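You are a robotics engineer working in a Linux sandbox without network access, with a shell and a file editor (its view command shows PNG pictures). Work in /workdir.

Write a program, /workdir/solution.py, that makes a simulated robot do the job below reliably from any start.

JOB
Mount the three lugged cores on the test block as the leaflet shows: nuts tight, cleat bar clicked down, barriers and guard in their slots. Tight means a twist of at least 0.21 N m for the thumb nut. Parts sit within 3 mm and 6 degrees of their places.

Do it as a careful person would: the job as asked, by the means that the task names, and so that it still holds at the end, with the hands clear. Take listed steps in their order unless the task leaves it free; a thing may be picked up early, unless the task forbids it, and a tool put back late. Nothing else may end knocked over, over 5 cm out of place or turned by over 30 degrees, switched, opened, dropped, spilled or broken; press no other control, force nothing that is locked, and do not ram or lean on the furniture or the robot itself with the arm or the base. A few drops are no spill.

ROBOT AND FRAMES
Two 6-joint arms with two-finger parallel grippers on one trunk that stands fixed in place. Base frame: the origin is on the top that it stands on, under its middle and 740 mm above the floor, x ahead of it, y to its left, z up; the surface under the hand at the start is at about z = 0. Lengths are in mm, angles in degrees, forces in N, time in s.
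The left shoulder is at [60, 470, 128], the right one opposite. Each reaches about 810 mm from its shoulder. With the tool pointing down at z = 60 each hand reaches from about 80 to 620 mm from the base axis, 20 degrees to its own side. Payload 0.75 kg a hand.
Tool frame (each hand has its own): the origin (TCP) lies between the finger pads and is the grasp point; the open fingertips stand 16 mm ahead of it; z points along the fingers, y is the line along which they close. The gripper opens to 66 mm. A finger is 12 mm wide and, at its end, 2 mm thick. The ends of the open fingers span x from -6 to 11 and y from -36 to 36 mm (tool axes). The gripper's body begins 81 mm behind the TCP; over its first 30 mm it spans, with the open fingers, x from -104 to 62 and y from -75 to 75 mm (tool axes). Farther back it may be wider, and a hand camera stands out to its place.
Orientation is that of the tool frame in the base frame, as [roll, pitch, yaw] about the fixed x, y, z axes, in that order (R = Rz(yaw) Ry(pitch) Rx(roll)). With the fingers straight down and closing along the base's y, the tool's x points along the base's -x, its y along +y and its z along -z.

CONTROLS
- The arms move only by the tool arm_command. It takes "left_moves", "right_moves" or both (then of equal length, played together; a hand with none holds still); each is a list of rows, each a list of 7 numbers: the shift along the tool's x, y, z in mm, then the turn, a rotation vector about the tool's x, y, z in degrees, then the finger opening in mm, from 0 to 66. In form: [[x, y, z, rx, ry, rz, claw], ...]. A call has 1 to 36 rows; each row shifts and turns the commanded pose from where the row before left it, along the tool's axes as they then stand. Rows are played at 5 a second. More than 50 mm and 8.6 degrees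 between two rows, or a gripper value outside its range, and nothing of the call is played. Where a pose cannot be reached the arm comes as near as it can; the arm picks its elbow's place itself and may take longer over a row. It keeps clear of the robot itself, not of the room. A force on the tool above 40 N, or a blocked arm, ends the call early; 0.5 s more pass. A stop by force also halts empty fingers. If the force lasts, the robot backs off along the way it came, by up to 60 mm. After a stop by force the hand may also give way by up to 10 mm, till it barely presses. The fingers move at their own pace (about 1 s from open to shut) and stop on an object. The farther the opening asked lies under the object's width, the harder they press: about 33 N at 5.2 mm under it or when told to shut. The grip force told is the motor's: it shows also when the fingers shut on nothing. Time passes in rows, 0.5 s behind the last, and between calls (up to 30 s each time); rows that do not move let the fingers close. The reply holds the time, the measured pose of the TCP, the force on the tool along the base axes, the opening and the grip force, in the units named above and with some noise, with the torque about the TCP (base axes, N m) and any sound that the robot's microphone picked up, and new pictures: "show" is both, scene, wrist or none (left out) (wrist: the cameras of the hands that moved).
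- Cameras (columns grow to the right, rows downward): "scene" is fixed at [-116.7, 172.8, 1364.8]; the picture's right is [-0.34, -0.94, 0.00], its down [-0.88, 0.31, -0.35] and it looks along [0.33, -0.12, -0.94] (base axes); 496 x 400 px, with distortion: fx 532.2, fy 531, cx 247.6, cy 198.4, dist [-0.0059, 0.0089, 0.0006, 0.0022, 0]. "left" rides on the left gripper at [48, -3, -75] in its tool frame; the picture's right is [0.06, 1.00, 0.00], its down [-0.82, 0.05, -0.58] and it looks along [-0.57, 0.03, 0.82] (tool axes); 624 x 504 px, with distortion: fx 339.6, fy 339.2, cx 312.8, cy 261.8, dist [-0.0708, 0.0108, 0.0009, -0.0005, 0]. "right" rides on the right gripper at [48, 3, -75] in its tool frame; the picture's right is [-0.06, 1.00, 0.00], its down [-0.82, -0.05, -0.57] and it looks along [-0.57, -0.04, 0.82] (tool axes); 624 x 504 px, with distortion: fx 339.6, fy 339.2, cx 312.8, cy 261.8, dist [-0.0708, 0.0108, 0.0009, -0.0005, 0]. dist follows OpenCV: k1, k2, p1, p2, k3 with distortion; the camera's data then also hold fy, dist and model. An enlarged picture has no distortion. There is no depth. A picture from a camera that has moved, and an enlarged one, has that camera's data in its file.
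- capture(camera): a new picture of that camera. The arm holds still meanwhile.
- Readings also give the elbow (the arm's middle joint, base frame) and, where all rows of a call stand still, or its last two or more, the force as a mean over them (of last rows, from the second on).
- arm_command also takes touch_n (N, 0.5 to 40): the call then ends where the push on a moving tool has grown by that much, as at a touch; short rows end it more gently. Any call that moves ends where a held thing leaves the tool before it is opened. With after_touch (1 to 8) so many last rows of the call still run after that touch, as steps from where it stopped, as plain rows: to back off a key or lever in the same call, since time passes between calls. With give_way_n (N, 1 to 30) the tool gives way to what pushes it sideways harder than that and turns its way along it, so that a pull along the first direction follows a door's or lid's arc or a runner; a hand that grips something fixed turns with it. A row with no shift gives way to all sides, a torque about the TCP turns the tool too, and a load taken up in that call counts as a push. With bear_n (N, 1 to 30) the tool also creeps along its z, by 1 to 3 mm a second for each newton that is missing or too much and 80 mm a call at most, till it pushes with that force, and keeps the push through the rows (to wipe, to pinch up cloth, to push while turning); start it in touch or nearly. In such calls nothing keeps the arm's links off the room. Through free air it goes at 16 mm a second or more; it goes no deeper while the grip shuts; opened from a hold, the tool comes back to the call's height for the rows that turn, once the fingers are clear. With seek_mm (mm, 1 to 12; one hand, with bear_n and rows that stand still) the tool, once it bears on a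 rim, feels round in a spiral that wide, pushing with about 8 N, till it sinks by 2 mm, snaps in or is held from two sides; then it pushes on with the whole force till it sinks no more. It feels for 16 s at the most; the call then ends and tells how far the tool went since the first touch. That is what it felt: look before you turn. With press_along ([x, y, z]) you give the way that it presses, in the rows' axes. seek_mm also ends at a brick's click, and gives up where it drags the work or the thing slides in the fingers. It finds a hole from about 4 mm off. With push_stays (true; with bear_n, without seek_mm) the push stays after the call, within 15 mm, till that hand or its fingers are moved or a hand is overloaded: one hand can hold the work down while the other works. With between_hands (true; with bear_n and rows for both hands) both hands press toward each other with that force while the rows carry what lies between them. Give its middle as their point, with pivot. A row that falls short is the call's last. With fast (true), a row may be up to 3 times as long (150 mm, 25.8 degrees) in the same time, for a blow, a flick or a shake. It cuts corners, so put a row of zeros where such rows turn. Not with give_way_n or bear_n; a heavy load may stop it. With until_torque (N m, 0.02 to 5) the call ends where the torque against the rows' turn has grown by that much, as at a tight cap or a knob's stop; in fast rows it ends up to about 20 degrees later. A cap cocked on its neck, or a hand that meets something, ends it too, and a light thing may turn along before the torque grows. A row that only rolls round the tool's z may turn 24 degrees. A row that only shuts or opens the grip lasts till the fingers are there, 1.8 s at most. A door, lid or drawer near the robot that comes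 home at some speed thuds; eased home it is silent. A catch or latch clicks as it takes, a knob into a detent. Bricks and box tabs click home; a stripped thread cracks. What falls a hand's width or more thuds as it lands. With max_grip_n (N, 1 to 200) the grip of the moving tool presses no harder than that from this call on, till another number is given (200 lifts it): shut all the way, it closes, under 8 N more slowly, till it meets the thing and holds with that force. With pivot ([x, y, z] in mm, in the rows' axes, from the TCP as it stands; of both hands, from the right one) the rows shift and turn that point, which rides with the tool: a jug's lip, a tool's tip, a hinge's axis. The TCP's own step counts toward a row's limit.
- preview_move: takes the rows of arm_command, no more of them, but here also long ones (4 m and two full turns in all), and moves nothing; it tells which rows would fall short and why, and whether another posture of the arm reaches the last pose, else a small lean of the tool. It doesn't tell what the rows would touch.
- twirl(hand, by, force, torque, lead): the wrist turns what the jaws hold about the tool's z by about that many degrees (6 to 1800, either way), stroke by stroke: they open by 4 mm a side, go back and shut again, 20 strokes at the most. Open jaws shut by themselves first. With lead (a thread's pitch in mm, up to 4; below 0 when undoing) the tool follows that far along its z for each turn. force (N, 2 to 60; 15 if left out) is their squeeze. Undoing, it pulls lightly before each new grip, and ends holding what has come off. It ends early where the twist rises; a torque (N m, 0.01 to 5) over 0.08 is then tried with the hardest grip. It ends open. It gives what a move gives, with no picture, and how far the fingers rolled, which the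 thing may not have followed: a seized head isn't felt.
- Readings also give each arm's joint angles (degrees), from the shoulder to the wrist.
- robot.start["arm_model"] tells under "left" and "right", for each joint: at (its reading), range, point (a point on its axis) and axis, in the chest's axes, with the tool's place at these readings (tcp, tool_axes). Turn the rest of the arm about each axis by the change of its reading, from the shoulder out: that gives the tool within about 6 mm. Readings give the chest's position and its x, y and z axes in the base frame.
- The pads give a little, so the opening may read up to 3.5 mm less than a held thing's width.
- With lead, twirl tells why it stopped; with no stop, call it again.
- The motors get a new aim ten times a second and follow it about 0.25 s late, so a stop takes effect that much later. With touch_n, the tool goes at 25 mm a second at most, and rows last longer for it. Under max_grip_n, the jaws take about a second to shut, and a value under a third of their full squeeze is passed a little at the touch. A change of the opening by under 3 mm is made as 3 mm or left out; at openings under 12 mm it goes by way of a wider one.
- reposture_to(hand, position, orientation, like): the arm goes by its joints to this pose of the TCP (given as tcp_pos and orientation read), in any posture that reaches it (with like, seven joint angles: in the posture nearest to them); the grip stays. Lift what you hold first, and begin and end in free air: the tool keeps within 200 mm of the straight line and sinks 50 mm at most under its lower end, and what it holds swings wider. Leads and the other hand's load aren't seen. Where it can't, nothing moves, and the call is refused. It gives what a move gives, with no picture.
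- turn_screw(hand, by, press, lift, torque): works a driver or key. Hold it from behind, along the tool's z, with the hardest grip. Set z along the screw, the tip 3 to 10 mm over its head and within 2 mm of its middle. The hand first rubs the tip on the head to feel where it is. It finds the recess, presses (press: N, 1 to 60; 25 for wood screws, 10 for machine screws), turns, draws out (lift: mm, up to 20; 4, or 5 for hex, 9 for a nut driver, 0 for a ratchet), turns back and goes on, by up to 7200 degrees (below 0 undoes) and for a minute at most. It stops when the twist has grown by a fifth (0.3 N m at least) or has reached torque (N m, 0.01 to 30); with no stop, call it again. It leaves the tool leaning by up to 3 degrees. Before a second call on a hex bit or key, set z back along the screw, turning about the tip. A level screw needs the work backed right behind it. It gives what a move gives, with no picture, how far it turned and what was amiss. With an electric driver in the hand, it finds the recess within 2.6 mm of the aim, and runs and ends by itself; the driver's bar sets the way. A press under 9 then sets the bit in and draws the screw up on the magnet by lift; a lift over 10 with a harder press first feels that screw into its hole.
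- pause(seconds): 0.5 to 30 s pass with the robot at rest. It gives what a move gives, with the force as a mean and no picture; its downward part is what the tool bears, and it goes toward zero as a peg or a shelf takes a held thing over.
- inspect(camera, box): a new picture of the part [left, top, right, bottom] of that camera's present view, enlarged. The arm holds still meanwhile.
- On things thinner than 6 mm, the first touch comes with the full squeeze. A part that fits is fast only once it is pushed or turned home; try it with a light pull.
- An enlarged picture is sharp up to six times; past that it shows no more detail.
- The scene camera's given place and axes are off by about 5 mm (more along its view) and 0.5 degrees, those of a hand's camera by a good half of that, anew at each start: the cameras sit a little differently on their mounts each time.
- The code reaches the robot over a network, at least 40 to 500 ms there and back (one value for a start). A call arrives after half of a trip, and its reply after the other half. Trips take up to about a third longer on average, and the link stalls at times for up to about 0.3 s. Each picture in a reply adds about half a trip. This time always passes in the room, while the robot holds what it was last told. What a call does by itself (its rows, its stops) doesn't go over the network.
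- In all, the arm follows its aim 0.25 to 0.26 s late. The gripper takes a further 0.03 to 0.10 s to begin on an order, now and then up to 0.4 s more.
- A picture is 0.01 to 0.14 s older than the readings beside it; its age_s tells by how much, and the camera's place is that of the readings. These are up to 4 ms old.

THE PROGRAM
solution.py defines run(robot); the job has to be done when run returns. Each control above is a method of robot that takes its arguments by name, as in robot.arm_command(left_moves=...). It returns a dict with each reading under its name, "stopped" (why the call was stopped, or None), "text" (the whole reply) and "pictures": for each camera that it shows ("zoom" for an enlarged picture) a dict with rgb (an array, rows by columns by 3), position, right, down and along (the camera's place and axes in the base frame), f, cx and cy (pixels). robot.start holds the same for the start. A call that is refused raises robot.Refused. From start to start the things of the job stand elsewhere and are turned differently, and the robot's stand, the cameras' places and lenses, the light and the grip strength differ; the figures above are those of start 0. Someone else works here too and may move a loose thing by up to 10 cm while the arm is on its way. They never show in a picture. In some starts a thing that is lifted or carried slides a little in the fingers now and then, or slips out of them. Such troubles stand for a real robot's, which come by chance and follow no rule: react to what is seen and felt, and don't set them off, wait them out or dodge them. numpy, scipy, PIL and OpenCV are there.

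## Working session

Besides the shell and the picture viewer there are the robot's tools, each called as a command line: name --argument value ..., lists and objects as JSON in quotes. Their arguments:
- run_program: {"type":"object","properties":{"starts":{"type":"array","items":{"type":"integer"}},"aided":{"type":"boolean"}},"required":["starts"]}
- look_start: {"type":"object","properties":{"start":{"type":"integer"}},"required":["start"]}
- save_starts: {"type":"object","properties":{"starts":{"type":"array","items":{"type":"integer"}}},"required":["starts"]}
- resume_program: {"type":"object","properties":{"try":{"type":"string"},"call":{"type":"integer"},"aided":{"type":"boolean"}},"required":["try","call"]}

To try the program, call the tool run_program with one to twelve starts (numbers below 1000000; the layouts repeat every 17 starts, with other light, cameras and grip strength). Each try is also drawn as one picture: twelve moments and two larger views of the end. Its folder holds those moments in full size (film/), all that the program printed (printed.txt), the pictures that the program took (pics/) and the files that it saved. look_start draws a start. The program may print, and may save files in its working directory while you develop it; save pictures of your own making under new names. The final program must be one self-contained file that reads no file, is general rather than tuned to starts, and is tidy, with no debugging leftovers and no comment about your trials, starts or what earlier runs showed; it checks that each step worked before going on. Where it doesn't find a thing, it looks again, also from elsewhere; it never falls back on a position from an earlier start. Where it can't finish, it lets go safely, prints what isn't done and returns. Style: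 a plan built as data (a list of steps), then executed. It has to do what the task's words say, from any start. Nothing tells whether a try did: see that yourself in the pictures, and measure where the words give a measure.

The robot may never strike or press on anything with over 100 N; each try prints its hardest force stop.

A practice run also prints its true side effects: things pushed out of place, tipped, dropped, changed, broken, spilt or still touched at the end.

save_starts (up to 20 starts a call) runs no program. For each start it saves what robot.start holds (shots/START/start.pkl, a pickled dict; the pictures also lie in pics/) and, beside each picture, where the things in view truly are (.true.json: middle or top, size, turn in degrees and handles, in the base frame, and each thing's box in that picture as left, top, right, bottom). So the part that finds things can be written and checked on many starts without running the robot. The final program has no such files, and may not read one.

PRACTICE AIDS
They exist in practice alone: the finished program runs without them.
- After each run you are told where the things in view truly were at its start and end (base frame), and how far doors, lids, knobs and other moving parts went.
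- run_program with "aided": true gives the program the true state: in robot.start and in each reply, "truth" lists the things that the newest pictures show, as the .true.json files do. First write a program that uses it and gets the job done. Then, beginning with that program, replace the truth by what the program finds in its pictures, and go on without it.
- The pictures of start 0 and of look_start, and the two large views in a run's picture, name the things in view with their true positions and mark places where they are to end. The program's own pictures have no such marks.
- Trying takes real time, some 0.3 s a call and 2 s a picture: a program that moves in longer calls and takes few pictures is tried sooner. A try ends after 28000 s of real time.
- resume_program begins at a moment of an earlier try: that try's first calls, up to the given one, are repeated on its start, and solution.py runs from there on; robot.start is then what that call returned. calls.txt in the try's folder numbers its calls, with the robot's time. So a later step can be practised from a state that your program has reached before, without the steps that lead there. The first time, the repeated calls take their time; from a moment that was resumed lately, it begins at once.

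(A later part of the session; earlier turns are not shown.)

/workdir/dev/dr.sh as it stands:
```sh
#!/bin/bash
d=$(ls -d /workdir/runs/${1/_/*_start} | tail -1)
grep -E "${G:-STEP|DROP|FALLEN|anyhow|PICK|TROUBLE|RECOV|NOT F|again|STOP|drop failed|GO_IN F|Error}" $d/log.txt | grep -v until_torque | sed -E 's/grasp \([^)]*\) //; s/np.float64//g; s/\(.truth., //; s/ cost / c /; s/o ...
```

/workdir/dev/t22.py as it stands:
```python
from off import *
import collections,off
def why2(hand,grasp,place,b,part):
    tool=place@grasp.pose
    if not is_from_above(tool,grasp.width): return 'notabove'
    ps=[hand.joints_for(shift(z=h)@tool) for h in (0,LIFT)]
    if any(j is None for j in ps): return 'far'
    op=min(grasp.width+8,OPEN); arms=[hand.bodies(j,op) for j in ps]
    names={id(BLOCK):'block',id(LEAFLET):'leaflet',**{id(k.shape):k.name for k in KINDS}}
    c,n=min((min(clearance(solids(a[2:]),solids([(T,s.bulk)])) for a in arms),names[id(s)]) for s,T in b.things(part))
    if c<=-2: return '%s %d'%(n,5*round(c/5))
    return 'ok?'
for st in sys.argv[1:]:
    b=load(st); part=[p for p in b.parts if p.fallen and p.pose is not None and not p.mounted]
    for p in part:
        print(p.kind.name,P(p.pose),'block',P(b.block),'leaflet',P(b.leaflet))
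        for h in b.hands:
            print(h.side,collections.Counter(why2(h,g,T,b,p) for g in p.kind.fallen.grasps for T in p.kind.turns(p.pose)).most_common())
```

```bash
cd /workdir; cat src/j_handling.py src/k_job.py
```

```text
# ------------------------------------------------------------------------------------- handling

JUST_GRIPPED = sureness((0.8, 0.5, 0.6), (1.2, 2, 1.2))
SLID = sureness((10, 0.6, 10), (2, 25, 2))
FROM_ASIDE = sureness((2.5, 0.2, 2), (0.15, 6, 0.15))
NUDGES = (0, 0, 1.8, -1.8, 3.5, -3.5)
SLIDES = [shift(x, 0, z + 10) @ turn(1, pitch) @ shift(z=-10)
          for x, z, pitch in grid((-9, -4, 0, 4, 9), (0, 5), (-30, -18, -8, 0, 8, 18, 30))]


def misplacement(kind, pose, place):
    """By how many mm the part's middle, and by how many degrees the part, is off a place."""
    pose = kind.nearest_turn(pose, place)
    return np.linalg.norm(apply(pose, kind.middle) - apply(place, kind.middle)), gap(pose, place)[1]


def not_below(pose, place):
    """A part can't sink into what it stands on, whatever was measured."""
    return shift(z=max(place[2, 3] - pose[2, 3], 0)) @ pose


class Carry:
    """Takes a part along one leg of its route.

    The hand's own camera follows how the part sits in the fingers. Where that isn't enough, the
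    other hand's camera measures the part against the block, and the difference is kept as a bias.
    """

    def __init__(self, bench, part, leg):
        self.bench, self.part, self.kind = bench, part, part.kind
        self.leg, self.hand, self.grasp = leg, leg.hand, leg.grasp
        self.place = self.on_block = None
        self.bias, self.usual_share = np.eye(4), 1.0
        self.edge_on = self.kind is BARRIER and self.grasp.width < 6

    def run(self):
        try:
            self.pick_up()
            self.set_down(self.leg.drop.place)
        except Trouble:
            self.part.failed_holds.append((self.hand, self.grasp))
            self.put_back()
            raise
        finally:
            if self.part.pose is None and not self.hand.held:
                self.part.fallen, self.part.last_seen = True, self.hand.tool[:3, 3] * (1, 1, 0)
            self.let_go()

    @property
    def hold(self):
        return self.hand.held[1] @ self.bias

    @property
    def pose(self):
        return self.hand.tool @ self.hold

    @property
    def height(self):
        return self.hand.tool[2, 3] - self.tool_at(0)[2, 3]

    # Picking up

    def pick_up(self):
        hand, place, opening = self.hand, self.leg.pick.place, self.leg.pick.opening
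        hand.opening = OPEN
        self.bench.travel(hand, shift(z=LIFT) @ place @ self.grasp.pose)
        place = self.sight_part(place, (12, 8, 5, 3, 2))
        clear = self.height_with_room(place @ self.grasp.pose, opening)
        hand.glide(shift(z=clear + 8) @ place @ self.grasp.pose)
        place = self.sight_part(place, (6, 4, 3, 2))
        tool, hand.opening = place @ self.grasp.pose, opening
        hand.glide(shift(z=clear) @ tool, 5)
        hand.settle(shift(z=clear) @ tool, within=0.7, degrees=1.5)
        to_the_table = self.part.fallen and height_over_table(tool, opening) < 2
        if not hand.lower_to(tool[2, 3] - 1.5 * to_the_table):
            raise Trouble(f"the fingers met something on the way to the {self.kind.name}")
        hand.grip(0)
        if not -4.5 < hand.width - self.grasp.width < 2.5 or hand.width < 1.2:
            self.part.doubtful = True
            raise Trouble(f"the fingers didn't close on the {self.kind.name}")
        off = between(hand.tool, tool) * ((1, 0, 1, 0, 1, 0) if self.edge_on else (1, 0, 1, 1, 1, 1))
        hand.held, self.part.pose = (self.part, to_pose(off) @ inverse(self.grasp.pose)), None
        if not (hand.rise(self.kind.entry + 4, 4) and hand.rise(LIFT - self.kind.entry - 4)):
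            raise Trouble(f"the {self.kind.name} didn't come up")
        self.sight_hold(hand.look(), fresh=True)

    def height_with_room(self, tool, opening):
        """How far above a grasp the fingers have room to be lined up."""
        obstacles, boxes = self.bench.obstacles(), gripper_boxes(round(opening))
        heights = np.arange(self.kind.clear, LIFT - 8, 5)
        return next((z for z in heights if clearance(solids([(shift(z=z) @ tool, boxes)]), obstacles) > 7), heights[-1])

    def sight_part(self, place, reaches):
        """Where the part lies, as seen from just above; if it has moved, the route is given up."""
        part, kind = self.part, self.kind
        prior = seen_from(ON_TABLE, inverse(place) @ shift(*apply(place, kind.middle)))
        fit = fit_shape(kind.edges_at(place), [self.hand.look()], place, prior, reaches, self.bench.things(part))
        least_share = (0.65 if part.fallen or self.edge_on else 0.8) * kind.least_share
        if fit.share < least_share or max(misplacement(kind, fit.pose, place)) > 9:
            part.doubtful = True
            raise Trouble(f"the {kind.name} is no longer where it was")
        part.pose = grounded(kind, fit.pose) if part.fallen else fit.pose
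        seen = kind.nearest_turn(part.pose, place)
        return seen if tilt_of(seen) > 3 else level(*seen[:3, 3], yaw_of(seen))

    # Looking at what is held

    def fit_held(self, picture, guess, sure, reaches, usual_share=1.0):
        """Fits the part that is held; where it is met worse than usual, as if it had slid in the fingers."""
        hold, others = self.hold, self.bench.things(self.part)

        def fit_from(slide, sure, reaches):
            return fit_shape(self.kind.edges_at(guess), [picture], guess, seen_from(sure, inverse(hold)), reaches,
                             others, guess @ inverse(hold) @ slide @ hold)

        fit = fit_from(np.eye(4), sure, reaches)
        if fit.share < min(max(self.kind.least_share, 0.7), usual_share - 0.15):
            slid = max((fit_from(slide, SLID, (10, 6, 3, 2)) for slide in SLIDES), key=lambda fit: fit.merit)
            return slid if slid.share > np.clip(0.72, fit.share + 0.15, fit.share + 0.35) else fit
        return fit

    def sight_hold(self, picture, fresh=False):
        """Checks how the part sits in the fingers; once known, that changes only on clear evidence."""
        hand = self.hand
        if self.edge_on:
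            return
        guess = hand.tool @ hand.held[1]
        fit = self.fit_held(picture, guess, JUST_GRIPPED, (12, 8, 5, 3, 2) if fresh else (4, 3, 2), self.usual_share)
        if fresh:
            self.usual_share = fit.share
        if fit.share < 0.4 and not self.part.fallen:
            raise Trouble(f"the {self.kind.name} isn't in the fingers as it should be")
        if fit.share >= 0.4 and (fresh or fit.pixels_from(guess) > 0.8):
            hand.held = self.part, inverse(hand.tool) @ fit.pose

    def sight_both(self):
        """Measures the hold, and the place as this hand's camera sees it; a fallen part is just put on the table."""
        if self.part.fallen and self.on_block is None:
            return
        picture = self.hand.look()
        self.sight_hold(picture)
        if self.on_block is not None:
            self.place = self.bench.block_in(picture, (self.kind.shape, self.pose)) @ self.on_block

    def sight_from_aside(self):
        picture = self.bench.view_beside(self.hand, apply(self.pose, self.kind.middle))
        if picture is None:
            return
        guess = self.pose
        if self.on_block is not None:
            block = self.bench.block_in(picture, (self.kind.shape, guess))
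            guess = block @ self.on_block @ inverse(self.place) @ guess
        fit = self.fit_held(picture, guess, FROM_ASIDE, (14, 10, 6, 4, 3, 2))
        if self.kind.accepts(fit):
            self.bias = self.bias @ inverse(guess) @ fit.pose

    # Putting down

    def tool_at(self, height):
        """The tool's pose that has the part so high above its place."""
        return shift(z=height) @ self.place @ inverse(self.hold)

    def aim_at(self, place):
        on_block = inverse(self.bench.block) @ place
        self.place, self.on_block = place, on_block if np.all(abs(on_block[:2, 3]) < (130, 95)) else None

    def set_down(self, place):
        """Lowers the part into a place; where it misses a slot, it is tried a little to either side."""
        hand = self.hand
        self.aim_at(place)
        entry = self.kind.entry if self.kind.shape.heights(place)[0] > 9 or self.on_block is not None else 0
        slotted = entry > 0 and self.kind in (GUARD, BARRIER)
        self.bench.travel(hand, self.tool_at(LIFT))
        self.sight_both()
        for misses, nudge in enumerate(NUDGES):
            if slotted and nudge:
                self.aim_at(place @ shift(x=nudge))
            hand.glide(self.tool_at(entry + 16), 5)
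            self.sight_both()
            if slotted and (self.edge_on or self.kind is GUARD) or misses and entry > 5:
                self.sight_from_aside()
            if self.go_in(entry):
                return
            hand.back_off(entry + 22 - self.height)
        raise Trouble(f"the {self.kind.name} doesn't go into its place")

    def go_in(self, entry):
        """Lines the part up just above where it meets the block, and lowers it; tells if it is home."""
        hand = self.hand
        hand.glide(self.tool_at(entry + 7), 5)
        self.sight_both()
        if entry:
            hand.settle(self.tool_at(entry + 4.5), apply(self.hold, self.kind.lead), degrees=self.kind.yaw_play)
        if entry > 5:
            hand.sink(self.height - entry + 5)
            if self.height > entry - 2.5:
                hand.sink(3)
            if self.height > entry - 2:
                return False
        hand.lower_to(self.tool_at(-0.5)[2, 3], push=16)
        latches = self.kind is BAR and entry > 0
        if latches and (self.height > entry / 2 or not self.click_down()):
            return False
        self.sight_both()
        short = np.clip(self.height, -2, 3 if entry > 12 else 1.5)
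        mm, degrees = misplacement(self.kind, shift(z=-short) @ self.pose, self.place)
        return latches or (mm < 2.5 and degrees < 4) or (not entry and mm < 10)

    def click_down(self):
        """Presses ever harder, until the catches are heard to take, and eases off."""
        clicked = any("snap" in self.hand.press(newtons)["text"] for newtons in (18, 22, 26, 30, 30))
        return "snap" in self.hand.press(1)["text"] or clicked

    def put_back(self):
        """Brings a part that is still held to where it came from, or else down onto what is under it."""
        try:
            if self.hand.held:
                self.set_down(self.leg.pick.place)
        except Trouble:
            if self.hand.held:
                self.part.doubtful = True
                self.hand.rise(-self.pose[2, 3], 3, touch_n=12)

    def let_go(self):
        """Where one finger lies under the part, they open only a little and draw out, or it would roll off."""
        hand = self.hand
        if hand.held:
            self.part.pose, hand.held = not_below(self.pose, self.place), None
        if hand.opening == 0 and abs(hand.tool[2, 1]) > 0.3:
            hand.grip(min(hand.width + 5, OPEN))
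            hand.slide(-12 * hand.tool[:3, 2])
        elif hand.opening == 0:
            hand.grip(min(self.leg.pick.opening, self.leg.drop.opening))
        hand.back_off()


# ------------------------------------------------------------------------------------------ job

@dataclass(eq=False)
class Step:
    """One of the leaflet's steps: a kind of part and its place on the block.

    above: how far above that place it is let go. covers: earlier steps whose parts it shuts in.
    """
    name: str
    kind: Kind
    place: np.ndarray
    above: float = 0.0
    covers: tuple = ()


CORE_STEPS = {paint: Step(f"{paint} core on its stud", CORES[paint], shift(x, STUD_Y - LUG_HOLE, SEAT_Z))
              for paint, x in PHASES.items()}
NUT_STEPS = [Step(f"thumb nut tight on the {paint} core", NUT, shift(x, STUD_Y, SEAT_Z + LUG_THICKNESS),
                  above=THREAD_LENGTH, covers=(CORE_STEPS[paint],)) for paint, x in PHASES.items()]
BARRIER_STEPS = (Step("barrier between red and yellow", BARRIER, shift(-INNER_SLOT, STUD_Y, SLOT_FLOOR)),
                 Step("barrier between yellow and blue", BARRIER, shift(INNER_SLOT, STUD_Y, SLOT_FLOOR)))
PLAN = [*CORE_STEPS.values(),
        *NUT_STEPS,
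        Step("cleat bar clicked down", BAR, shift(0, SADDLE_Y, SADDLE_TOP)),
        *BARRIER_STEPS,
        Step("guard in its slots", GUARD, shift(0, STUD_Y, SLOT_FLOOR), covers=BARRIER_STEPS)]
ATTEMPTS = 10


def bring(bench, part, place, keep_clear=()):
    """Carries a part to a place, if need be by way of others; returns the hand that did so last."""
    for count in range(9):
        if part.fallen:
            leg = righting_leg(bench, part, keep_clear, as_it_fell=count == 0)
        else:
            leg = next_leg(bench, part, place, keep_clear)
        Carry(bench, part, leg).run()
        if leg.last:
            return leg.hand
        if part.fallen:
            bench.look_again(part)
            if part.pose is None:
                raise Trouble(f"the {part.kind.name} isn't where it was put down")
            if place is None or is_near(part, place):
                return None
    raise Trouble(f"the {part.kind.name} doesn't get to its place")


def make_room(bench, part):
    """Puts aside what stands over the block, or in the way of the fingers at the part."""
    for other in bench.movable():
        if other is not part and bench.is_over_block(other):
            bring(bench, other, None)
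    other = in_the_way_of(bench, part)
    if other:
        bring(bench, other, None, [(part.pose, part.kind.shape.bulk + [[-75], [75]])])


def is_near(part, place, above=0.0):
    """Whether a part needs no carrying; the bar does, as only its click tells that it is home."""
    height = np.clip((inverse(place) @ part.pose)[2, 3], 0, above)
    mm, degrees = misplacement(part.kind, part.pose, place @ shift(z=height))
    return part.kind is not BAR and mm < 2.5 and degrees < 5


def check(bench, hand, part, on_block):
    """Measures how a part sits on the block, with the hand that has just left it if there is one."""
    if hand:
        hand.grip(OPEN)
    picture = hand.look() if hand else bench.view(apply(part.pose, part.kind.middle))
    if picture is None:
        raise Trouble(f"neither hand can get a view of the {part.kind.name}", patience=2)
    block = bench.block_in(picture)
    fit = fit_shape(part.kind.shape, [picture], block @ inverse(bench.block) @ part.pose, sureness(1.2, 2),
                    (8, 5, 3, 2), bench.things(part))
    part.pose = not_below(bench.block @ inverse(block) @ fit.pose, bench.block @ on_block)
    mm, degrees = misplacement(part.kind, part.pose, bench.block @ on_block)
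    if fit.share < 0.45 or mm > 2.6 or degrees > 5:
        part.doubtful, part.mounted = True, ""
        raise Trouble(f"the {part.kind.name} doesn't sit in its place")


def mount(bench, step):
    """Takes a step from wherever things stand to its end, and checks the result."""
    bench.take_stock(step.kind)
    place = bench.block @ step.place
    parts = [part for part in bench.parts if part.kind is step.kind and part.pose is not None and not part.mounted]
    if not parts:
        raise Trouble(f"the {step.kind.name} wasn't found", patience=2)
    part, hand = min(parts, key=lambda part: gap(part.pose, place)[0]), None
    if not is_near(part, place, step.above):
        make_room(bench, part)
        if step.covers and bench.is_over_block(part):
            bring(bench, part, None)
        for earlier in step.covers:
            check(bench, None, mounted_by(bench, earlier), earlier.place)
        hand = bring(bench, part, place @ shift(z=step.above))
        if step.above:
            check(bench, hand, part, step.place @ shift(z=step.above))
    if step.kind is NUT:
        tightening = Tightening(bench, part, place)
        tightening.run()
        hand = tightening.hand
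    check(bench, hand, part, step.place)
    part.mounted, part.fallen = step.name, False


def mounted_by(bench, step):
    return next((part for part in bench.parts if part.mounted == step.name), None)


def steps_left(bench):
    return [step for step in PLAN if mounted_by(bench, step) is None]


def carry_out(bench):
    """Works at the first step that isn't done, until all are or one of them has had too much trouble."""
    troubles = {step: [] for step in PLAN}
    while left := steps_left(bench):
        try:
            if bench.block is None:
                bench.prepare()
            mount(bench, left[0])
        except Trouble as trouble:
            so_far = troubles[left[0]]
            so_far.append(str(trouble))
            if len(so_far) == ATTEMPTS or so_far.count(str(trouble)) == trouble.patience:
                raise


def run(robot):
    bench = Bench(robot)
    try:
        carry_out(bench)
    except (Trouble, robot.Refused) as trouble:
        print(f"Stopped: {trouble}. Not done: {'; '.join(step.name for step in steps_left(bench))}.")
    for hand in bench.hands:
        with contextlib.suppress(Trouble):
            bench.park(hand)
```

```bash
cd /workdir; cat src/h_bench.py; cat dev/t23.py dev/off.py
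```

```text
# ---------------------------------------------------------------------------------------- bench

def views_of(point, pitches, rolls=(0,)):
    """Ways to look down on a spot from all round, so that it lies at a point of the tool's frame."""
    return [Grasp(turn(2, yaw) @ DOWN @ turn(0, roll) @ turn(1, pitch) @ inverse(shift(*point)), OPEN,
                  (abs(pitch) + abs(roll)) / 30)
            for yaw, pitch, roll in grid(np.arange(0, 360, 30), pitches, rolls)]


PART_VIEWS = views_of((-45, 0, 140), (0, -18, 18, 36))
WIDE_VIEWS = views_of((-130, 0, 260), (0, -18, 18))
BLOCK_VIEWS = views_of((-65, 0, 180), (-14, 0, 14, 28), (-16, 0, 16))
SIDE_VIEWS = views_of((-65, 0, 190), (-32, -22, 56, 66))
ON_TABLE = sureness((5, 5, 1.2), (0.7, 0.7, 5))


class Bench:
    """What is known about the things on the table, and the looks and moves that find it out."""

    def __init__(self, robot):
        self.robot = robot
        self.hands = [Hand(robot, side) for side in ("left", "right")]
        self.block = self.leaflet = self.calm_scene = None
        self.scene_error = np.eye(4)
        self.parts = [Part(kind) for kind in KINDS for _ in range(kind.count)]
        self.surveyed = False

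    def things(self, *without):
        """Shapes and poses of what is known to be on the table."""
        things = [(BLOCK, self.block), (LEAFLET, self.leaflet)]
        things += [(part.kind.shape, part.pose) for part in self.parts if part not in without]
        return [(shape, pose) for shape, pose in things if pose is not None]

    def obstacles(self, *without, also=()):
        bodies = [(np.eye(4), STAND)] + [(pose, shape.bulk) for shape, pose in self.things(*without)]
        if not self.surveyed:
            bodies.append((np.eye(4), np.array([[(*TABLE_LOW, 0), (*TABLE_HIGH, 95)]])))
        return solids([*bodies, *also])

    # Moving about

    def other(self, hand):
        return self.hands[hand is self.hands[0]]

    def move(self, hand, tool):
        goal = hand.joints_for(tool)
        if goal is None:
            raise Trouble(f"the {hand.side} arm can't reach that far")
        other = self.other(hand)
        obstacles = self.obstacles(also=other.bodies(other.joints, other.width))
        if not hand.follow(find_way(hand, goal, obstacles)):
            raise Trouble(f"the {hand.side} arm was stopped on its way")

    def park(self, hand):
        rest = shift(270, 490 * hand.sign, 270) @ DOWN
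        if gap(hand.tool, rest)[0] > 40:
            self.move(hand, rest)

    def travel(self, hand, tool):
        self.park(self.other(hand))
        self.move(hand, tool)

    def view(self, point, views=PART_VIEWS, unlike=()):
        """A picture of a point by the hand that gets there best, from elsewhere than some other pictures."""
        obstacles, options = self.obstacles(), []
        for hand, view in itertools.product(self.hands, views):
            reach = rate_reach(hand, view, shift(*point), obstacles, 0)
            if reach.cost < np.inf and not hand.held:
                way = np.linalg.norm(hand.joints_for(reach.tool) - hand.joints) / 400
                alike = sum(5 * ramp(gap(reach.tool @ hand.eye, other.pose)[0], 170, 0) for other in unlike)
                options.append((view.cost + reach.cost + way + alike, hand, reach.tool))
        if not options:
            return None
        _, hand, tool = min(options, key=lambda option: option[0])
        hand.opening = OPEN
        self.travel(hand, tool)
        return hand.look()

    def view_beside(self, holder, point):
        """The other hand's picture of what a hand holds, seen along its pinch as nearly as can be."""
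        hand = self.other(holder)
        obstacles, options = self.obstacles(also=holder.bodies(holder.joints, holder.width)), []
        for view in SIDE_VIEWS:
            tool = shift(*point) @ view.pose
            joints = hand.joints_for(tool)
            if joints is not None and hand.leeway(joints) > 4 and room_at(hand, joints, obstacles) > 30:
                sight = unit(point - (tool @ hand.eye)[:3, 3])
                near = unit(point - hand.shoulder) @ sight
                options.append((abs(sight @ holder.tool[:3, 1]) + 0.5 * near, tool))
        if not options:
            return None
        hand.opening = OPEN
        self.move(hand, max(options, key=lambda option: option[0])[1])
        picture = hand.look().without(holder.corners)
        self.park(hand)
        return picture

    def overview(self):
        """The scene camera's picture, with the arms out of the way and masked."""
        for hand in self.hands:
            self.park(hand)
        picture = Picture(self.robot.capture(camera="scene")["pictures"]["scene"])
        picture.pose = self.scene_error @ picture.pose
        picture.hide([*corners_of(STAND), *self.hands[0].corners, *self.hands[1].corners])
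        picture.table = picture.table_colour()
        return picture

    # The block

    def prepare(self):
        """Finds the leaflet and the block, and calibrates both arms and all cameras on the block."""
        scene, yaws = self.overview(), np.arange(0, 360, 4)
        score, leaflet = find_shape(LEAFLET, scene, (-400, -500), (850, 500), 8, yaws)[0]
        self.leaflet, self.calm_scene = leaflet if score > 0.6 else None, scene
        from_elsewhere = (self.view((330, y, 0), WIDE_VIEWS) for y in (0, 200, -200))
        for picture in filter(None, itertools.chain([scene], from_elsewhere)):
            for _, block in find_shape(BLOCK, picture, (80, -400), (560, 400), 6, yaws, count=2):
                if self.calibrate(block):
                    self.scene_error = shift(*(self.block - block)[:3, 3] * (picture is scene))
                    self.leaflet = None if self.leaflet is None else self.scene_error @ leaflet
                    return
        raise Trouble("the test block wasn't found", patience=2)

    def calibrate(self, block):
        calibration = Calibration(self.hands, block)
        for hand in self.hands:
            picture = Picture(self.robot.start["pictures"][hand.side])
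            picture.pose = hand.eye
            fingers = fingers_shape(self.robot.start[f"{hand.side}_grip_width"])
            fit = fit_shape(fingers, [picture], np.eye(4), sureness(2.5, 0.25), (28, 20, 12, 6, 3, 2))
            if fit.share > 0.6:
                calibration.add(hand, picture, fit, of_block=False)
        for hand in self.hands:
            tried, good = [], 0
            while good < 6 and len(tried) < 3 + 2 * good:
                tool = self.next_block_view(hand, calibration.block, tried)
                if tool is None:
                    return False
                self.travel(hand, tool)
                tried.append(hand.joints)
                picture = hand.look()
                fit = self.sight_block(picture, calibration.block)
                if fit.share > 0.5 and fit.met > 90:
                    calibration.add(hand, picture, fit)
                    calibration.solve()
                    good += 1
            if good < 4:
                return False
        self.block = calibration.block
        return True

    def next_block_view(self, hand, block, tried):
        """The easiest view of the block at first, then the one that differs most from those tried."""
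        obstacles, options = self.obstacles(), []
        for view in BLOCK_VIEWS:
            tool = block @ shift(z=20) @ view.pose
            joints = hand.joints_for(tool)
            if joints is None or hand.leeway(joints) < 5 or abs(joints[5]) > 130:
                continue
            if room_at(hand, joints, obstacles) > 35:
                novelty = [np.linalg.norm((joints - other) * (2, 2, 2, 1, 1, 0.5)) for other in tried]
                options.append((min(novelty, default=-view.cost - abs(joints[5]) / 200), tool))
        return max(options, key=lambda option: option[0], default=(0, None))[1]

    @staticmethod
    def sight_block(picture, guess):
        """Fits the block to a hand camera's picture, which may be some centimetres off."""
        middle, yaws = guess[:2, 3], yaw_of(guess) + np.arange(-12, 13, 3)
        starts = guess, find_shape(BLOCK, picture, middle - 60, middle + 60, 4, yaws)[0][1]
        fits = [fit_shape(BLOCK, [picture], start, sureness(20, 5), reaches) for start in starts
                for reaches in ((20, 14, 10, 7, 5, 3, 2), (10, 7, 5, 3, 2))]
        return max(fits, key=lambda fit: fit.met)

    def block_in(self, picture, *others):
        """The block's pose as a hand camera sees it from there, which cancels the arm's own errors."""
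        fit = fit_shape(BLOCK, [picture], self.block, sureness(0.8, 0.2), (6, 4, 3, 2), [*self.things()[1:], *others])
        return fit.pose if fit.share > 0.45 and fit.met > 12 else self.block

    # The parts

    def block_slots(self):
        """The poses that a barrier has in the block's slots."""
        return [self.block @ shift(x, STUD_Y, SLOT_FLOOR) for x in (-INNER_SLOT, INNER_SLOT, -OUTER_SLOT, OUTER_SLOT)]

    def slots(self):
        """The same for the holder's slots, and once the work has begun, for all slots."""
        holders = [part.pose for part in self.parts if part.kind is HOLDER and part.pose is not None]
        in_holders = [pose @ shift(x, 0, SLOT_FLOOR) for pose in holders for x in (-HOLDER_SLOT, HOLDER_SLOT)]
        return in_holders + (self.block_slots() if self.surveyed else [])

    def movable(self):
        """The loose parts that may be put elsewhere on the table."""
        return [part for part in self.parts
                if part.pose is not None and not part.mounted and part.kind not in (HOLDER, BARRIER)]

    def is_over_block(self, part):
        return clearance(solids([(part.pose, part.kind.shape.bulk)]), solids([(self.block, WORK_ROOM)])) < -8

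    def is_taken(self, pose, part, kind):
        """Whether another part of that kind is known to be there."""
        return any(other is not part and other.kind is kind and other.pose is not None
                   and gap(other.pose, pose)[0] < 22 for other in self.parts)

    def spot(self, part, picture, guess, radius=30):
        """The part's pose in a hand camera's picture, or None if it isn't near the guess."""
        kind, middle = part.kind, guess[:2, 3]

        def fits_from(starts):
            return [fit_shape(shape, [picture], start, ON_TABLE, (10, 6, 4, 3, 2), self.things(part))
                    for shape in ((kind.shape, STOCKED_HOLDER) if kind is HOLDER else (kind.shape,))
                    for start in starts if not self.is_taken(start, part, kind)]

        fits = fits_from([guess])
        if kind is not BARRIER:
            found = find_shape(kind.shape, picture, middle - radius, middle + radius, 3, kind.yaws, count=2)
            alikes = [alike for alike in kind.lookalikes if tilt_of(alike) < 1] or [np.eye(4)]
            fits += fits_from([pose @ alike for score, pose in found if score > 0.3 for alike in alikes])
            rough = max(fits, key=lambda fit: fit.merit, default=Fit(guess)).pose
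            fits += fits_from([rough @ shift(x, y) for x, y in ((-7, 0), (7, 0), (0, -7), (0, 7))])
        best = max(filter(kind.accepts, fits), key=lambda fit: fit.merit, default=None)
        return best and best.pose

    def find(self, part, guesses):
        """Looks closely at one guess after another, until one turns out to be the part."""
        for guess in guesses:
            picture = None if self.is_taken(guess, part, part.kind) else self.view(guess[:3, 3] + (0, 0, 10))
            pose = picture and self.spot(part, picture, guess)
            if pose is not None and gap(pose, guess)[0] > 30:
                picture = self.view(pose[:3, 3] + (0, 0, 10))
                pose = picture and self.spot(part, picture, pose)
            if pose is not None:
                part.pose = pose
                return
        part.pose = None

    def unexplained(self, part, picture):
        """A picture without the known things that have one of a part's paints."""
        alike = [apply(pose, corners_of(shape.bulk)) for shape, pose in self.things(part)[1:]
                 if shape is LEAFLET or set(shape.main_paints) & set(part.kind.shape.main_paints)]
        return picture.without(np.vstack([corners_of(STAND), apply(self.block, corners_of(BLOCK_PAINTS)), *alike]))

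    def find_fallen(self, part, point, tries=2):
        """Finds a part that may lie in any way near a point, from three sides."""
        kind, shape, others, pictures = part.kind, part.kind.fallen.shape, self.things(part), []
        likely, part.pose = [part.pose, *(self.slots() if kind is BARRIER else ())], None
        for _ in range(3):
            pictures += filter(None, [self.view(point, unlike=pictures)])
        masked = [self.unexplained(part, picture) for picture in pictures]
        blobs = paint_blobs(shape, masked, (*point[:2] - 110, 2), (*point[:2] + 110, 110)) if pictures else []
        fits = [fit_shape(shape, pictures, pose, sureness(2, 6), (12, 8, 5, 3, 2), others)
                for pose in likely if pose is not None and not self.is_taken(pose, part, kind)]
        for blob in blobs[:2]:
            starts = poses_on_blob(shape, masked, blob, kind.fallen.rests)
            fit = max([fit_anyhow(shape, pictures, starts, kind.lookalikes, others), *fits], key=lambda fit: fit.merit)
            pose = right_way_up(kind, fit.pose)
            if fit.share > 0.8 * kind.least_share and fit.met > 70 and not self.is_taken(pose, part, kind):
                part.pose = grounded(kind, pose)
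                part.fallen = not self.stands_well(kind, part.pose)
                middle = apply(part.pose, kind.middle)
                if tries > 1 and np.linalg.norm((middle - point)[:2]) > 45:
                    self.find_fallen(part, middle, tries - 1)
                return

    def stands_well(self, kind, pose):
        """Whether a part is upright on the table, or a barrier in a slot."""
        if kind is BARRIER:
            return tilt_of(pose) < 18 and any(gap(pose, slot)[0] < 5 for slot in self.slots())
        return tilt_of(pose) < 15 and kind.shape.heights(pose)[1] < kind.shape.heights(np.eye(4))[1] + 3

    def look_again(self, part):
        part.last_seen = apply(part.pose, part.kind.middle)
        if part.fallen:
            self.find_fallen(part, part.last_seen)
        else:
            self.find(part, [part.pose])

    def search_upright(self, picture):
        """Follows up what looks like the missing parts in a wide picture."""
        if self.leaflet is not None:
            picture = picture.without(apply(self.leaflet, corners_of(LEAFLET.bulk)))
        for kind in KINDS:
            missing = [part for part in self.missing() if part.kind is kind and not part.fallen]
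            if missing:
                guesses = iter(self.slots() if kind is BARRIER else self.hunt(kind, picture))
                for part in missing:
                    self.find(part, guesses)

    def search_fallen(self, part, picture, tried):
        """Follows up the nearest patches of a part's paints in a wide picture."""
        blobs = paint_blobs(part.kind.fallen.shape, [picture], (*TABLE_LOW, 16), (*TABLE_HIGH, 16))
        points = [points.mean(0) for _, points in blobs if len(points) < 1500]
        for point in sorted(points, key=lambda point: np.linalg.norm(point - part.last_seen))[:3]:
            if part.pose is None and all(np.linalg.norm(point - other) > 40 for other in tried):
                tried.append(point)
                self.find_fallen(part, point)

    def lost(self):
        return [part for part in self.missing() if part.last_seen is not None and part.kind.fallen]

    def missing(self):
        return [part for part in self.parts if part.pose is None]

    def hunt(self, kind, picture):
        """Likely poses of a kind of part; those that lie on other known things come last."""
        if kind is HOLDER:
            picture = picture.without(apply(self.block, corners_of(BLOCK.bulk)))
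        found = find_shape(kind.shape, picture, TABLE_LOW, TABLE_HIGH, 4, kind.yaws, count=4 * kind.count + 2)
        others = solids([(pose, shape.bulk) for shape, pose in self.things() if shape is not LEAFLET])
        ranked = [(score - 0.3 * (clearance(solids([(pose, kind.shape.boxes)]), others) < -2), pose)
                  for score, pose in found if score > kind.least_score]
        return [pose for _, pose in sorted(ranked, key=lambda item: -item[0])]

    def take_stock(self, needed):
        """Finds the parts that are missing or no longer where they were."""
        scene, picture, tried = self.overview(), None, []
        for part in self.parts:
            if not part.mounted and part.pose is not None and (part.doubtful or not still_there(part, scene)):
                self.look_again(part)
            part.doubtful = False
        self.search_upright(scene)
        for part in self.lost():
            changes = scene.changes_since(self.calm_scene)
            self.search_fallen(part, changes.without([*self.hands[0].corners, *self.hands[1].corners]), tried)
        for point in [*[(*part.last_seen[:2], 0) for part in self.lost()] * 2, self.block[:3, 3], *SWEEP]:
            if not any(part.kind is needed or part.fallen or not self.surveyed for part in self.missing()):
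                break
            picture = self.view(point, WIDE_VIEWS, unlike=[picture] if picture else ())
            if picture:
                self.search_upright(picture)
                for part in self.lost():
                    self.search_fallen(part, self.unexplained(part, picture), tried)
        for part in self.missing():
            part.last_seen = self.block[:3, 3] if part.last_seen is None else part.last_seen
        if not (self.surveyed and self.missing()):
            self.calm_scene = scene
        self.surveyed = True


def right_way_up(kind, pose):
    """A barrier is the same either way up."""
    return pose @ shift(z=2 * kind.middle[2]) @ turn(0, 180) if kind is BARRIER and pose[2, 2] < 0 else pose


def grounded(kind, pose):
    """A pose that was measured as about touching the table, put exactly so."""
    lowest = kind.fallen.shape.heights(pose)[0]
    return shift(z=-lowest) @ pose if lowest < 3.5 else pose


def still_there(part, scene):
    """Whether the scene picture shows a loose part where it was, or doesn't show that place."""
    middle, yaws = part.pose[:2, 3], yaw_of(part.pose) + np.array([-6, 0, 6])
    scores, shown = paint_scores(part.kind.shape, scene, middle - 12, middle + 12, 3, yaws, part.pose[2, 3])
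    return part.fallen or shown.min() < 0.7 or scores.max() > 0.7 * part.kind.least_score


SWEEP = [(x, side * y, 0) for side in (1, -1)
         for x, y in ((380, 560), (520, 330), (280, 330), (100, 220), (200, 0), (470, 80))]


exec(open('t22.py').read().split('for st in')[0])
b=load('062_start2024/state_3.pkl'); p=min([p for p in b.parts if p.kind is NUT],key=lambda p:gap(p.pose,shift(466,115))[0])
p.pose=shift(509.1,113.5,18.9)@turn(2,145.6)@turn(0,175.8); p.fallen=True
print(P(b.block),P(b.leaflet))
for h in b.hands:
    print(h.side,collections.Counter(why2(h,g,T,b,p) for g in p.kind.fallen.grasps for T in p.kind.turns(p.pose)).most_common())
obs=b.obstacles(p); picks=reaches_at(p,p.pose,list(itertools.product(b.hands,p.kind.fallen.grasps)),obs)
for (h,g),r in sorted(picks.items(),key=lambda i:i[1].cost)[:12]: print(h.side,g.width,'%.1f'%r.cost,TW(to_twist(g.pose)),TW(r.tool[:3,2]),r.opening)
"""offline bench from a state file"""
exec(open('/workdir/dev/core.py').read())
def P(T): return 'None' if T is None else '(%.0f %.0f %.0f | %.0f t%.0f)'%(*T[:3,3],yaw_of(T),tilt_of(T))
def TW(t): return '('+' '.join('%.1f'%x for x in t)+')'
def load(path):
    st=pickle.load(open(glob.glob('/workdir/runs/'+path)[0],'rb')); b=Bench.__new__(Bench); b.__dict__.update(st['bench']); b.robot=None; b.hands=[]
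    b.parts=[Part(k) for k in KINDS for _ in range(k.count)]
    for p,d in zip(b.parts,st['parts']): p.__dict__.update(d); p.failed_holds=[]
    for d,held in zip(st['hands'],st['held']):
        h=Hand.__new__(Hand); h.__dict__.update(d); h.robot=None; h.held=held and (b.parts[held[0]],held[1]); b.hands.append(h)
    return b
def why(hand,grasp,place,obstacles,lift=None):
    lift=LIFT if lift is None else lift
    tool=place@grasp.pose
    ps=[arm_joints(hand.shoulder,shift(z=h)@tool) for h in (0,lift)]
    if any(j is None for j in ps): return 'far'
    for k,j in enumerate(ps):
        if hand.leeway(j)<0:
            r=(j-hand.offsets)*(hand.sign,1,1,1,1,1); lw=np.minimum(r-JOINT_RANGE[0],JOINT_RANGE[1]-r)
            return 'joint%d@%d'%(lw.argmin(),k)
    if height_over_table(tool,grasp.width)<1: return 'table'
    op=min(grasp.width+8,OPEN); arms=[hand.bodies(j,op) for j in ps]
    if min(clearance(solids(a[2:]),obstacles) for a in arms)<=0: return 'obst'
    if min(clearance(solids(a[4:]),solids(a[:2]))-22 for a in arms)<=0: return 'self'
    if height_over_table(tool,op)<=.5: return 'table2'
    return 'ok'
```

```bash
cd /workdir; cat src/d_hand.py src/j_tighten.py
```

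```text
# ---------------------------------------------------------------------------------------- hands

DOWN = turn(1, 180)
OPEN, LIFT = 66.0, 55.0
SAG = np.array([0, 0.15, 0.14, 0.8, 0.8, 0])
RUN_UP = np.array([0.9, 0, 1.7])
LINK_BOXES = ([[(-50, -50, -60), (50, 50, 35)]],
              [[(-30, -45, -20), (30, 45, 300)], [(-30, -55, 265), (100, 55, 340)]],
              [[(-25, -45, 0), (25, 45, 200)]],
              [[(-25, -50, -100), (25, 50, 25)]],
              [[(-30, -50, 0), (60, 50, 75)]])


class Trouble(Exception):
    """Something that keeps a step from going on as planned, and how often it is worth putting up with."""

    def __init__(self, text, patience=6):
        super().__init__(text)
        self.patience = patience


def slack_at(joints):
    """By how many degrees friction lets each joint trail its aim."""
    return np.array([0.3, 0.15 + 0.075 * abs(arm_loads(joints)[1]), 0.48, 0.1, 0.08, 0.28])


@cache
def gripper_boxes(opening):
    """Boxes round the gripper's rail, its cameras and slices of the tapering fingers."""
    boxes = [[(-27, -77, -104), (27, 77, -71)], [(-112, -27, -142), (-58, 27, -90)],
             [(-60, -23, -142), (22, 23, -84)], [(22, -11, -98), (65, 11, -70)]]
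    for low, high in itertools.pairwise((0, 5, 11, 22, 34, 48, 61, 74, 88)):
        for side in (-1, 1):
            ys = sorted(side * (opening / 2 + y) for y in (0.09 * low, min(2 + 0.48 * high, 31)))
            boxes.append([(max(-2 - 0.36 * high, -29), ys[0], FINGER_TIP - high),
                          (min(9 + 0.3 * high, 30), ys[1], FINGER_TIP - low)])
    return np.array(boxes, float)


class Hand:
    """One arm with its gripper and camera. Poses and joint angles here are the calibrated ones."""

    def __init__(self, robot, side):
        self.robot, self.side = robot, side
        self.sign = 1 if side == "left" else -1
        self.shoulder = np.array([60.0, 470.0 * self.sign, 128.0])
        self.offsets, self.drag = np.zeros(6), np.zeros(6)
        self.opening, self.held, self.table = OPEN, None, None
        self.read(robot.start)
        self.eye = inverse(self.tool) @ Picture(robot.start["pictures"][side]).pose
        self.table = self.picture(robot.start["pictures"][side]).table_colour()

    def read(self, reply):
        """Takes a reply's readings; the TCP's pose refines the coarsely rounded joint angles."""
        angles = np.array(reply[f"{self.side}_joint angles"], float)[[0, 1, 3, 4, 5, 6]]
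        angles[[0, 3, 5]] *= -self.sign
        frames = arm_frames(self.shoulder, angles)
        tool = frames[-1]
        turned = Rotation.from_euler("xyz", reply[f"{self.side}_orientation"], degrees=True)
        error = np.r_[reply[f"{self.side}_tcp_pos"] - tool[:3, 3],
                      (turned * Rotation.from_matrix(tool[:3, :3].T)).as_rotvec(degrees=True)]
        slope, weights = arm_jacobian(frames, tool[:3, 3]), sureness(0.12, 0.05)
        self.readings = angles + np.linalg.solve(slope.T @ weights @ slope + np.eye(6) / 0.04 ** 2,
                                                 slope.T @ weights @ error)
        self.width = reply[f"{self.side}_grip_width"]
        self.reply = reply

    @property
    def joints(self):
        return self.readings + self.offsets

    @property
    def tool(self):
        return self.pose_at(self.joints)

    @property
    def twist(self):
        """The torque, in N m, that the last joint works against as it rolls forward."""
        return -np.dot(self.reply[f"{self.side}_torque"], self.tool[:3, 2])

    @property
    def push(self):
        """The force that the tool bears down with; in free air, friction makes that a few newtons."""
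        return self.reply[f"{self.side}_ft_force"][2]

    def pose_at(self, joints):
        return arm_frames(self.shoulder, joints)[-1]

    def joints_for(self, pose):
        """Joint angles for a pose of the tool, or None where it is out of reach."""
        joints = arm_joints(self.shoulder, pose)
        return joints if joints is not None and self.leeway(joints) >= 0 else None

    def leeway(self, joints):
        readings = (joints - self.offsets) * (self.sign, 1, 1, 1, 1, 1)
        return min((readings - JOINT_RANGE[0]).min(), (JOINT_RANGE[1] - readings).min())

    def bodies(self, joints, opening):
        """The arm's boxes, as pairs of a pose and the boxes that ride on it."""
        return list(zip(arm_frames(self.shoulder, joints), map(np.array, (*LINK_BOXES, gripper_boxes(round(opening))))))

    @property
    def corners(self):
        """The corners of each of the arm's boxes, where they are now."""
        return np.vstack([apply(pose, corners_of(boxes)) for pose, boxes in self.bodies(self.joints, self.width)])

    # Moving

    def play(self, rows, **options):
        rows = [[*map(float, row), float(self.opening)] for row in rows]
        width = self.width
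        try:
            reply = self.robot.arm_command(**{f"{self.side}_moves": rows}, show="none", **options)
        except self.robot.Refused as refusal:
            raise Trouble(f"a move was refused ({refusal})") from refusal
        self.read(reply)
        if self.held and self.opening == 0 and (self.width < 1.2 or self.width < width - 6):
            part, self.held, self.drag = self.held[0], None, np.zeros(6)
            raise Trouble(f"the {part.kind.name} slipped out of the fingers")
        return reply

    def aim_for(self, readings, drag):
        """The pose to ask for: past the sag, and past the slack on the side that each joint drags on."""
        return self.pose_at(readings - SAG * arm_loads(readings) + drag * slack_at(readings))

    def follow(self, path, regrip=False, **options):
        """Runs through a list of joint angles, the fingers moving first if asked; tells if it got there."""
        while len(path):
            before, there, drag, rows = self.readings, self.readings, self.drag, [np.zeros(6)] * regrip
            aim = self.aim_for(there, drag)
            while len(path) and len(rows) < 33:
                step, path = path[0] - self.offsets - there, path[1:]
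                moves = (abs(step) > 0.07) | (step * drag > 0)
                there, drag = there + step * moves, np.where(moves, np.sign(step), drag)
                last, aim = aim, self.aim_for(there, drag)
                rows += split_row(inverse(last) @ aim)
            reply = self.play(rows + [np.zeros(6)], **options)
            short = "out of reach" in reply["text"] and gap(self.pose_at(self.readings), self.pose_at(there))[0] > 14
            if reply["stopped"] or short:
                self.drag = np.zeros(6)
                return False
            slack = slack_at(there)
            self.drag = np.where(abs(self.readings - before) > 2 * slack, drag,
                                 np.clip(drag + (there - self.readings) / slack, -1, 1))
        return True

    def line_to(self, pose, step):
        """Joint angles along the straight line to a pose, in steps of so many mm."""
        start, twist = self.tool, between(self.tool, pose)
        count = int(max(np.linalg.norm(twist[:3]), 4 * np.linalg.norm(twist[3:])) / step) + 1
        path = [arm_joints(self.shoulder, start @ to_pose(twist * k / count)) for k in range(1, count + 1)]
        if any(joints is None or self.leeway(joints) < -4 for joints in path):
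            raise Trouble(f"the {self.side} arm can't reach that far")
        return path

    def glide(self, pose, step=8.0, **options):
        return self.follow(self.line_to(pose, step), **options)

    def slide(self, way, run_up=False):
        """Shifts the TCP by a vector without turning the aim, since the robot turns an aim only roughly."""
        before, frames = self.readings, arm_frames(self.shoulder, self.joints)
        slope, slack = wrist_jacobian(self.joints), slack_at(before)[:3]
        shoulder = arm_jacobian(frames, frames[-1][:3, 3])[:3, 1]
        stuck = np.clip(np.linalg.solve(slope - np.outer(shoulder, Y), way)[1],
                        -slack[1] * (1 + self.drag[1]), slack[1] * (1 - self.drag[1]))
        step, count = np.linalg.solve(slope, way + stuck * shoulder), int(np.linalg.norm(way) / 3) + 1
        steps = [step - RUN_UP, NONE, RUN_UP / 2, RUN_UP / 2] if run_up else [step / count] * count
        to_row = self.aim_for(before, self.drag)[:3, :3].T @ wrist_jacobian(before)
        free = not self.play([np.r_[to_row @ step, NONE] for step in (*steps, NONE)])["stopped"]
        lag = step + run_up * RUN_UP - (self.readings - before)[:3]
        self.drag = free * np.r_[np.clip(self.drag[:3] + lag / slack, -1, 1), self.drag[3:]]
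        return free

    def settle(self, pose, point=NONE, within=0.5, degrees=1.0):
        """Brings a point of the tool to its place, each time by the same run-up, so that friction acts alike."""
        slides = None
        for ease in np.linspace(1, 3, 21):
            error = apply(pose, point) - apply(self.tool, point)
            turned = self.tool[:3, :3] @ between(self.tool, pose)[3:] / ease
            if slides is None or np.linalg.norm(turned[:2]) > min(2 * degrees, 1.5) or abs(turned[2]) > degrees:
                goal, back = self.line_to(pose, np.inf)[-1], np.array([0.3, 0.2, 0.6, 0, -0.8, 0.3])
                free, slides = self.follow([goal - back, goal - back, goal - back / 2, goal]), 0
            elif slides and np.linalg.norm(error[:2]) < within * ease and abs(error[2]) < 1.2 * np.sqrt(ease):
                return
            else:
                free, slides = self.slide(0.6 * error, run_up=True), slides + 1
            if not free:
                break
        raise Trouble(f"the {self.side} arm can't get there")

    def rise(self, mm, step=6.0, **options):
        return self.glide(shift(z=mm) @ self.tool, step, **options)

    def back_off(self, most=LIFT):
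        """Goes straight up, by less where the arm doesn't reach that high."""
        for mm in np.arange(most, 0, -5):
            if self.joints_for(shift(z=mm) @ self.tool) is not None:
                return self.rise(mm)

    def lower_to(self, z, push=9):
        """Goes straight down to a height, or till it pushes so hard; tells if it is about there.

        It stops short at first, so as not to overshoot.
        """
        free = self.sink(self.tool[2, 3] - z - 1.5)
        short = self.tool[2, 3] - z
        if free and short > 0.5 and self.push < push:
            free = self.sink(min(short, 4))
        return free and self.tool[2, 3] - z < 6.5

    def sink(self, mm):
        return self.slide(-mm * Z)

    def press(self, newtons, **options):
        """Bears straight down."""
        self.drag = np.zeros(6)
        return self.play(np.zeros((15, 6)), bear_n=newtons, press_along=[*map(float, -self.tool[2, :3])], **options)

    def grip(self, opening, **options):
        self.opening = opening
        self.play(np.zeros((3, 6)), **options)

    # Looking

    def look(self):
        return self.picture(self.robot.capture(camera=self.side)["pictures"][self.side])

    def picture(self, data):
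        """A picture of this hand's camera, with the fingers masked."""
        picture = Picture(data, self.table)
        picture.pose = self.tool @ self.eye
        for side in (-1, 1):
            outer, back, front, rear, inner = finger_corners(self.width - 1.2, side) + (0.3, 0, 0.3)
            outline = np.array([back + 1.3 * (outer - back), back, front, rear, rear + 1.4 * (inner - rear)])
            rays = apply(inverse(self.eye), outline)
            rays /= rays[:, 2:]
            rays = np.vstack([(1.5 * side, min(rays[0, 1], -0.1), 1), rays,
                              (rays[-1, 0], 1.2, 1), (1.5 * side, 1.2, 1)])
            rays = np.vstack([np.linspace(a, b, 8) for a, b in itertools.pairwise(rays)])
            cv2.fillPoly(picture.hidden, [np.round(picture.project(100 * rays)).astype(np.int32)], 1)
        return picture


def split_row(move):
    """Rows within the robot's limits that add up to a move."""
    twist = to_twist(move)
    count = int(max(np.linalg.norm(twist[:3]) / 48, np.linalg.norm(twist[3:]) / 8.4)) + 1
    poses = [to_pose(twist * k / count) for k in range(count + 1)]
    return [between(a, b) for a, b in itertools.pairwise(poses)]


# ----------------------------------------------------------------------------------- tightening

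THREAD_LEAD, THREAD_LENGTH = 1.25, 7.0
TIGHT, LEAST_TIGHT = 0.33, 0.25


class Tightening:
    """Runs a nut down its stud in strokes about the stud's axis, the fingers staying clear of the lug."""

    def __init__(self, bench, nut, seat):
        self.bench, self.nut, self.seat = bench, nut, seat
        self.height = float(np.clip((inverse(seat) @ nut.pose)[2, 3], 0, THREAD_LENGTH))
        self.frictions = []
        obstacles = bench.obstacles(nut, *(part for part in bench.parts if part.mounted))
        options = itertools.product(bench.hands, NUT.grasps, range(0, 360, 15), (42, 30, 20))
        cost, self.hand, self.grasp, self.middle, self.sweep = min(
            ((self.rate(*option, obstacles), *option) for option in options), key=lambda rated: rated[0])
        if cost == np.inf:
            raise Trouble("neither hand can turn the nut", patience=2)

    def rate(self, hand, grasp, middle, sweep, obstacles):
        if abs(middle % 180 - 90) + sweep > 72:
            return np.inf
        reaches = [rate_reach(hand, grasp, self.seat @ turn(2, middle + angle), obstacles, LIFT)
                   for angle in (-sweep, 0, sweep)]
        cost = max(reach.cost for reach in reaches)
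        if cost == np.inf or np.ptp([hand.joints_for(reach.tool)[5] for reach in reaches]) > 180:
            return np.inf
        return cost + 2 * grasp.cost + 20 / sweep + abs(middle % 180 - 90) / 100

    def tool_at(self, angle, above=0.0):
        return self.seat @ level(0, 0, self.height + above, self.middle + angle) @ self.grasp.pose

    def swing(self, start, end, opening, **options):
        """Sets the fingers, then swings the hand about the stud."""
        hand, count = self.hand, int(abs(end - start) / 8) + 2
        path = [arm_joints(hand.shoulder, self.tool_at(angle)) for angle in np.linspace(start, end, count)[1:]]
        regrip, hand.opening = hand.opening != opening, opening
        return hand.follow(path, regrip, **options)

    def swing_back(self, start):
        if not self.swing(start, self.sweep, self.grasp.width + 9):
            raise Trouble("the hand was stopped beside the nut")
        self.frictions.append(-self.hand.twist)

    def run(self):
        hand = self.hand
        self.approach()
        try:
            for _ in range(int(1.5 * 180 * THREAD_LENGTH / THREAD_LEAD / self.sweep)):
                free = self.swing(self.sweep, -self.sweep, 0, until_torque=0.14)
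                if abs(hand.width - self.grasp.width + 2) > 4:
                    raise Trouble("the nut isn't between the fingers")
                angle = wrap(yaw_of(inverse(self.tool_at(0) @ inverse(self.grasp.pose))
                                    @ hand.tool @ inverse(self.grasp.pose)))
                self.height = max(self.height - THREAD_LEAD * (self.sweep - angle) / 360, 0)
                self.swing_back(angle)
                if not free and self.draw_tight():
                    return
            raise Trouble("the nut doesn't get tight")
        finally:
            hand.grip(self.grasp.width + 12)
            hand.back_off()
            self.nut.pose = self.seat @ shift(z=self.height)

    def approach(self):
        hand, on_block = self.hand, inverse(self.bench.block) @ self.seat
        hand.opening = OPEN
        self.bench.travel(hand, self.tool_at(self.sweep, LIFT))
        hand.glide(self.tool_at(self.sweep, 26))
        self.seat = self.bench.block_in(hand.look()) @ on_block
        hand.opening = self.grasp.width + 12
        hand.glide(self.tool_at(self.sweep, NUT.clear), 5)
        hand.settle(self.tool_at(self.sweep, NUT.clear), inverse(self.grasp.pose)[:3, 3], degrees=3)
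        if not hand.lower_to(self.tool_at(self.sweep)[2, 3]):
            raise Trouble("the fingers met something on the way to the nut")

    def draw_tight(self):
        """Turns on in small steps and feels the twist, less the joint's own friction.

        The nut holds the hand in place, so the steps only add to the aim and don't correct it.
        """
        twists = [0.0]
        self.hand.grip(0)
        for angle in np.arange(self.sweep, -self.sweep, -2.5):
            self.hand.play([between(self.tool_at(angle), self.tool_at(angle - 2.5)), np.zeros(6)])
            twists.append(self.hand.twist - np.median(self.frictions))
            if np.mean(twists[-2:]) > TIGHT:
                return True
        if sorted(twists)[-3] > LEAST_TIGHT:
            return True
        self.swing_back(angle - 2.5)
        return False
```

```bash
cd /workdir; G="STEP|DROP|FALLEN|PICK|TROUBLE|STOP" W=170 N=30 dev/dr.sh 062_2024 190 300; cd dev; python3 t23.py 2>&1 | cut -c1-400 | head -30; ls ../shots | head -50 | tr '\n' ' '
```

```text
222 STEP thumb nut tight on the red core
226 PICK thumb nut left c 0 0 (465 114 0 | -158 t0.0) -> (318 123 43 | -12 t0.0) 
238   arm_command left [466.4, 116.3, 74.6]  9 STOP 9 (left hand): the held thing left the tool
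238 TROUBLE in play : the thumb nut slipped out of the fingers
240 STEP thumb nut tight on the red core
249 FALLEN thumb nut (504 111 16.0) -> (509 113 18 | 145 t175.8) True [])
251 TROUBLE in mount : neither hand can get at the fallen thumb nut
251 STEP thumb nut tight on the red core
255 TROUBLE in mount : neither hand can get at the fallen thumb nut
(273 49 0 | -90 t0) (615 108 0 | -89 t0)
left [('notabove', 8834), ('far', 2500), ('leaflet -20', 908), ('leaflet -15', 708), ('leaflet -10', 570), ('leaflet -25', 312), ('leaflet -5', 216), ('leaflet -35', 170), ('leaflet -30', 154), ('leaflet -40', 96), ('leaflet -45', 74), ('leaflet -50', 58), ('leaflet -60', 12), ('block -10', 12), ('leaflet -55', 6), ('ok?', 4), ('leaflet -70', 2), ('leaflet -65', 2), ('leaflet 0', 2)]
right [('notabove', 8834), ('far', 5720), ('leaflet -20', 26), ('leaflet -15', 26), ('leaflet -25', 18), ('leaflet -10', 12), ('leaflet -30', 4)]
left 18 9.0 (-10.7 0.0 -9.1 0.0 15.0 0.0) (0.3 0.1 -1.0) 40
left 18 9.0 (10.7 -0.0 -9.1 -23.5 0.0 178.5) (0.3 0.1 -1.0) 40
left 18 11.4 (-7.3 0.0 -11.5 0.0 -0.0 0.0) (0.0 0.1 -1.0) 26
left 18 11.4 (7.3 -0.0 -11.5 0.0 -0.0 180.0) (0.0 0.1 -1.0) 26
0 1 10 11 12 13 14 15 16 2 3 4 5 6 7 8 9 
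```

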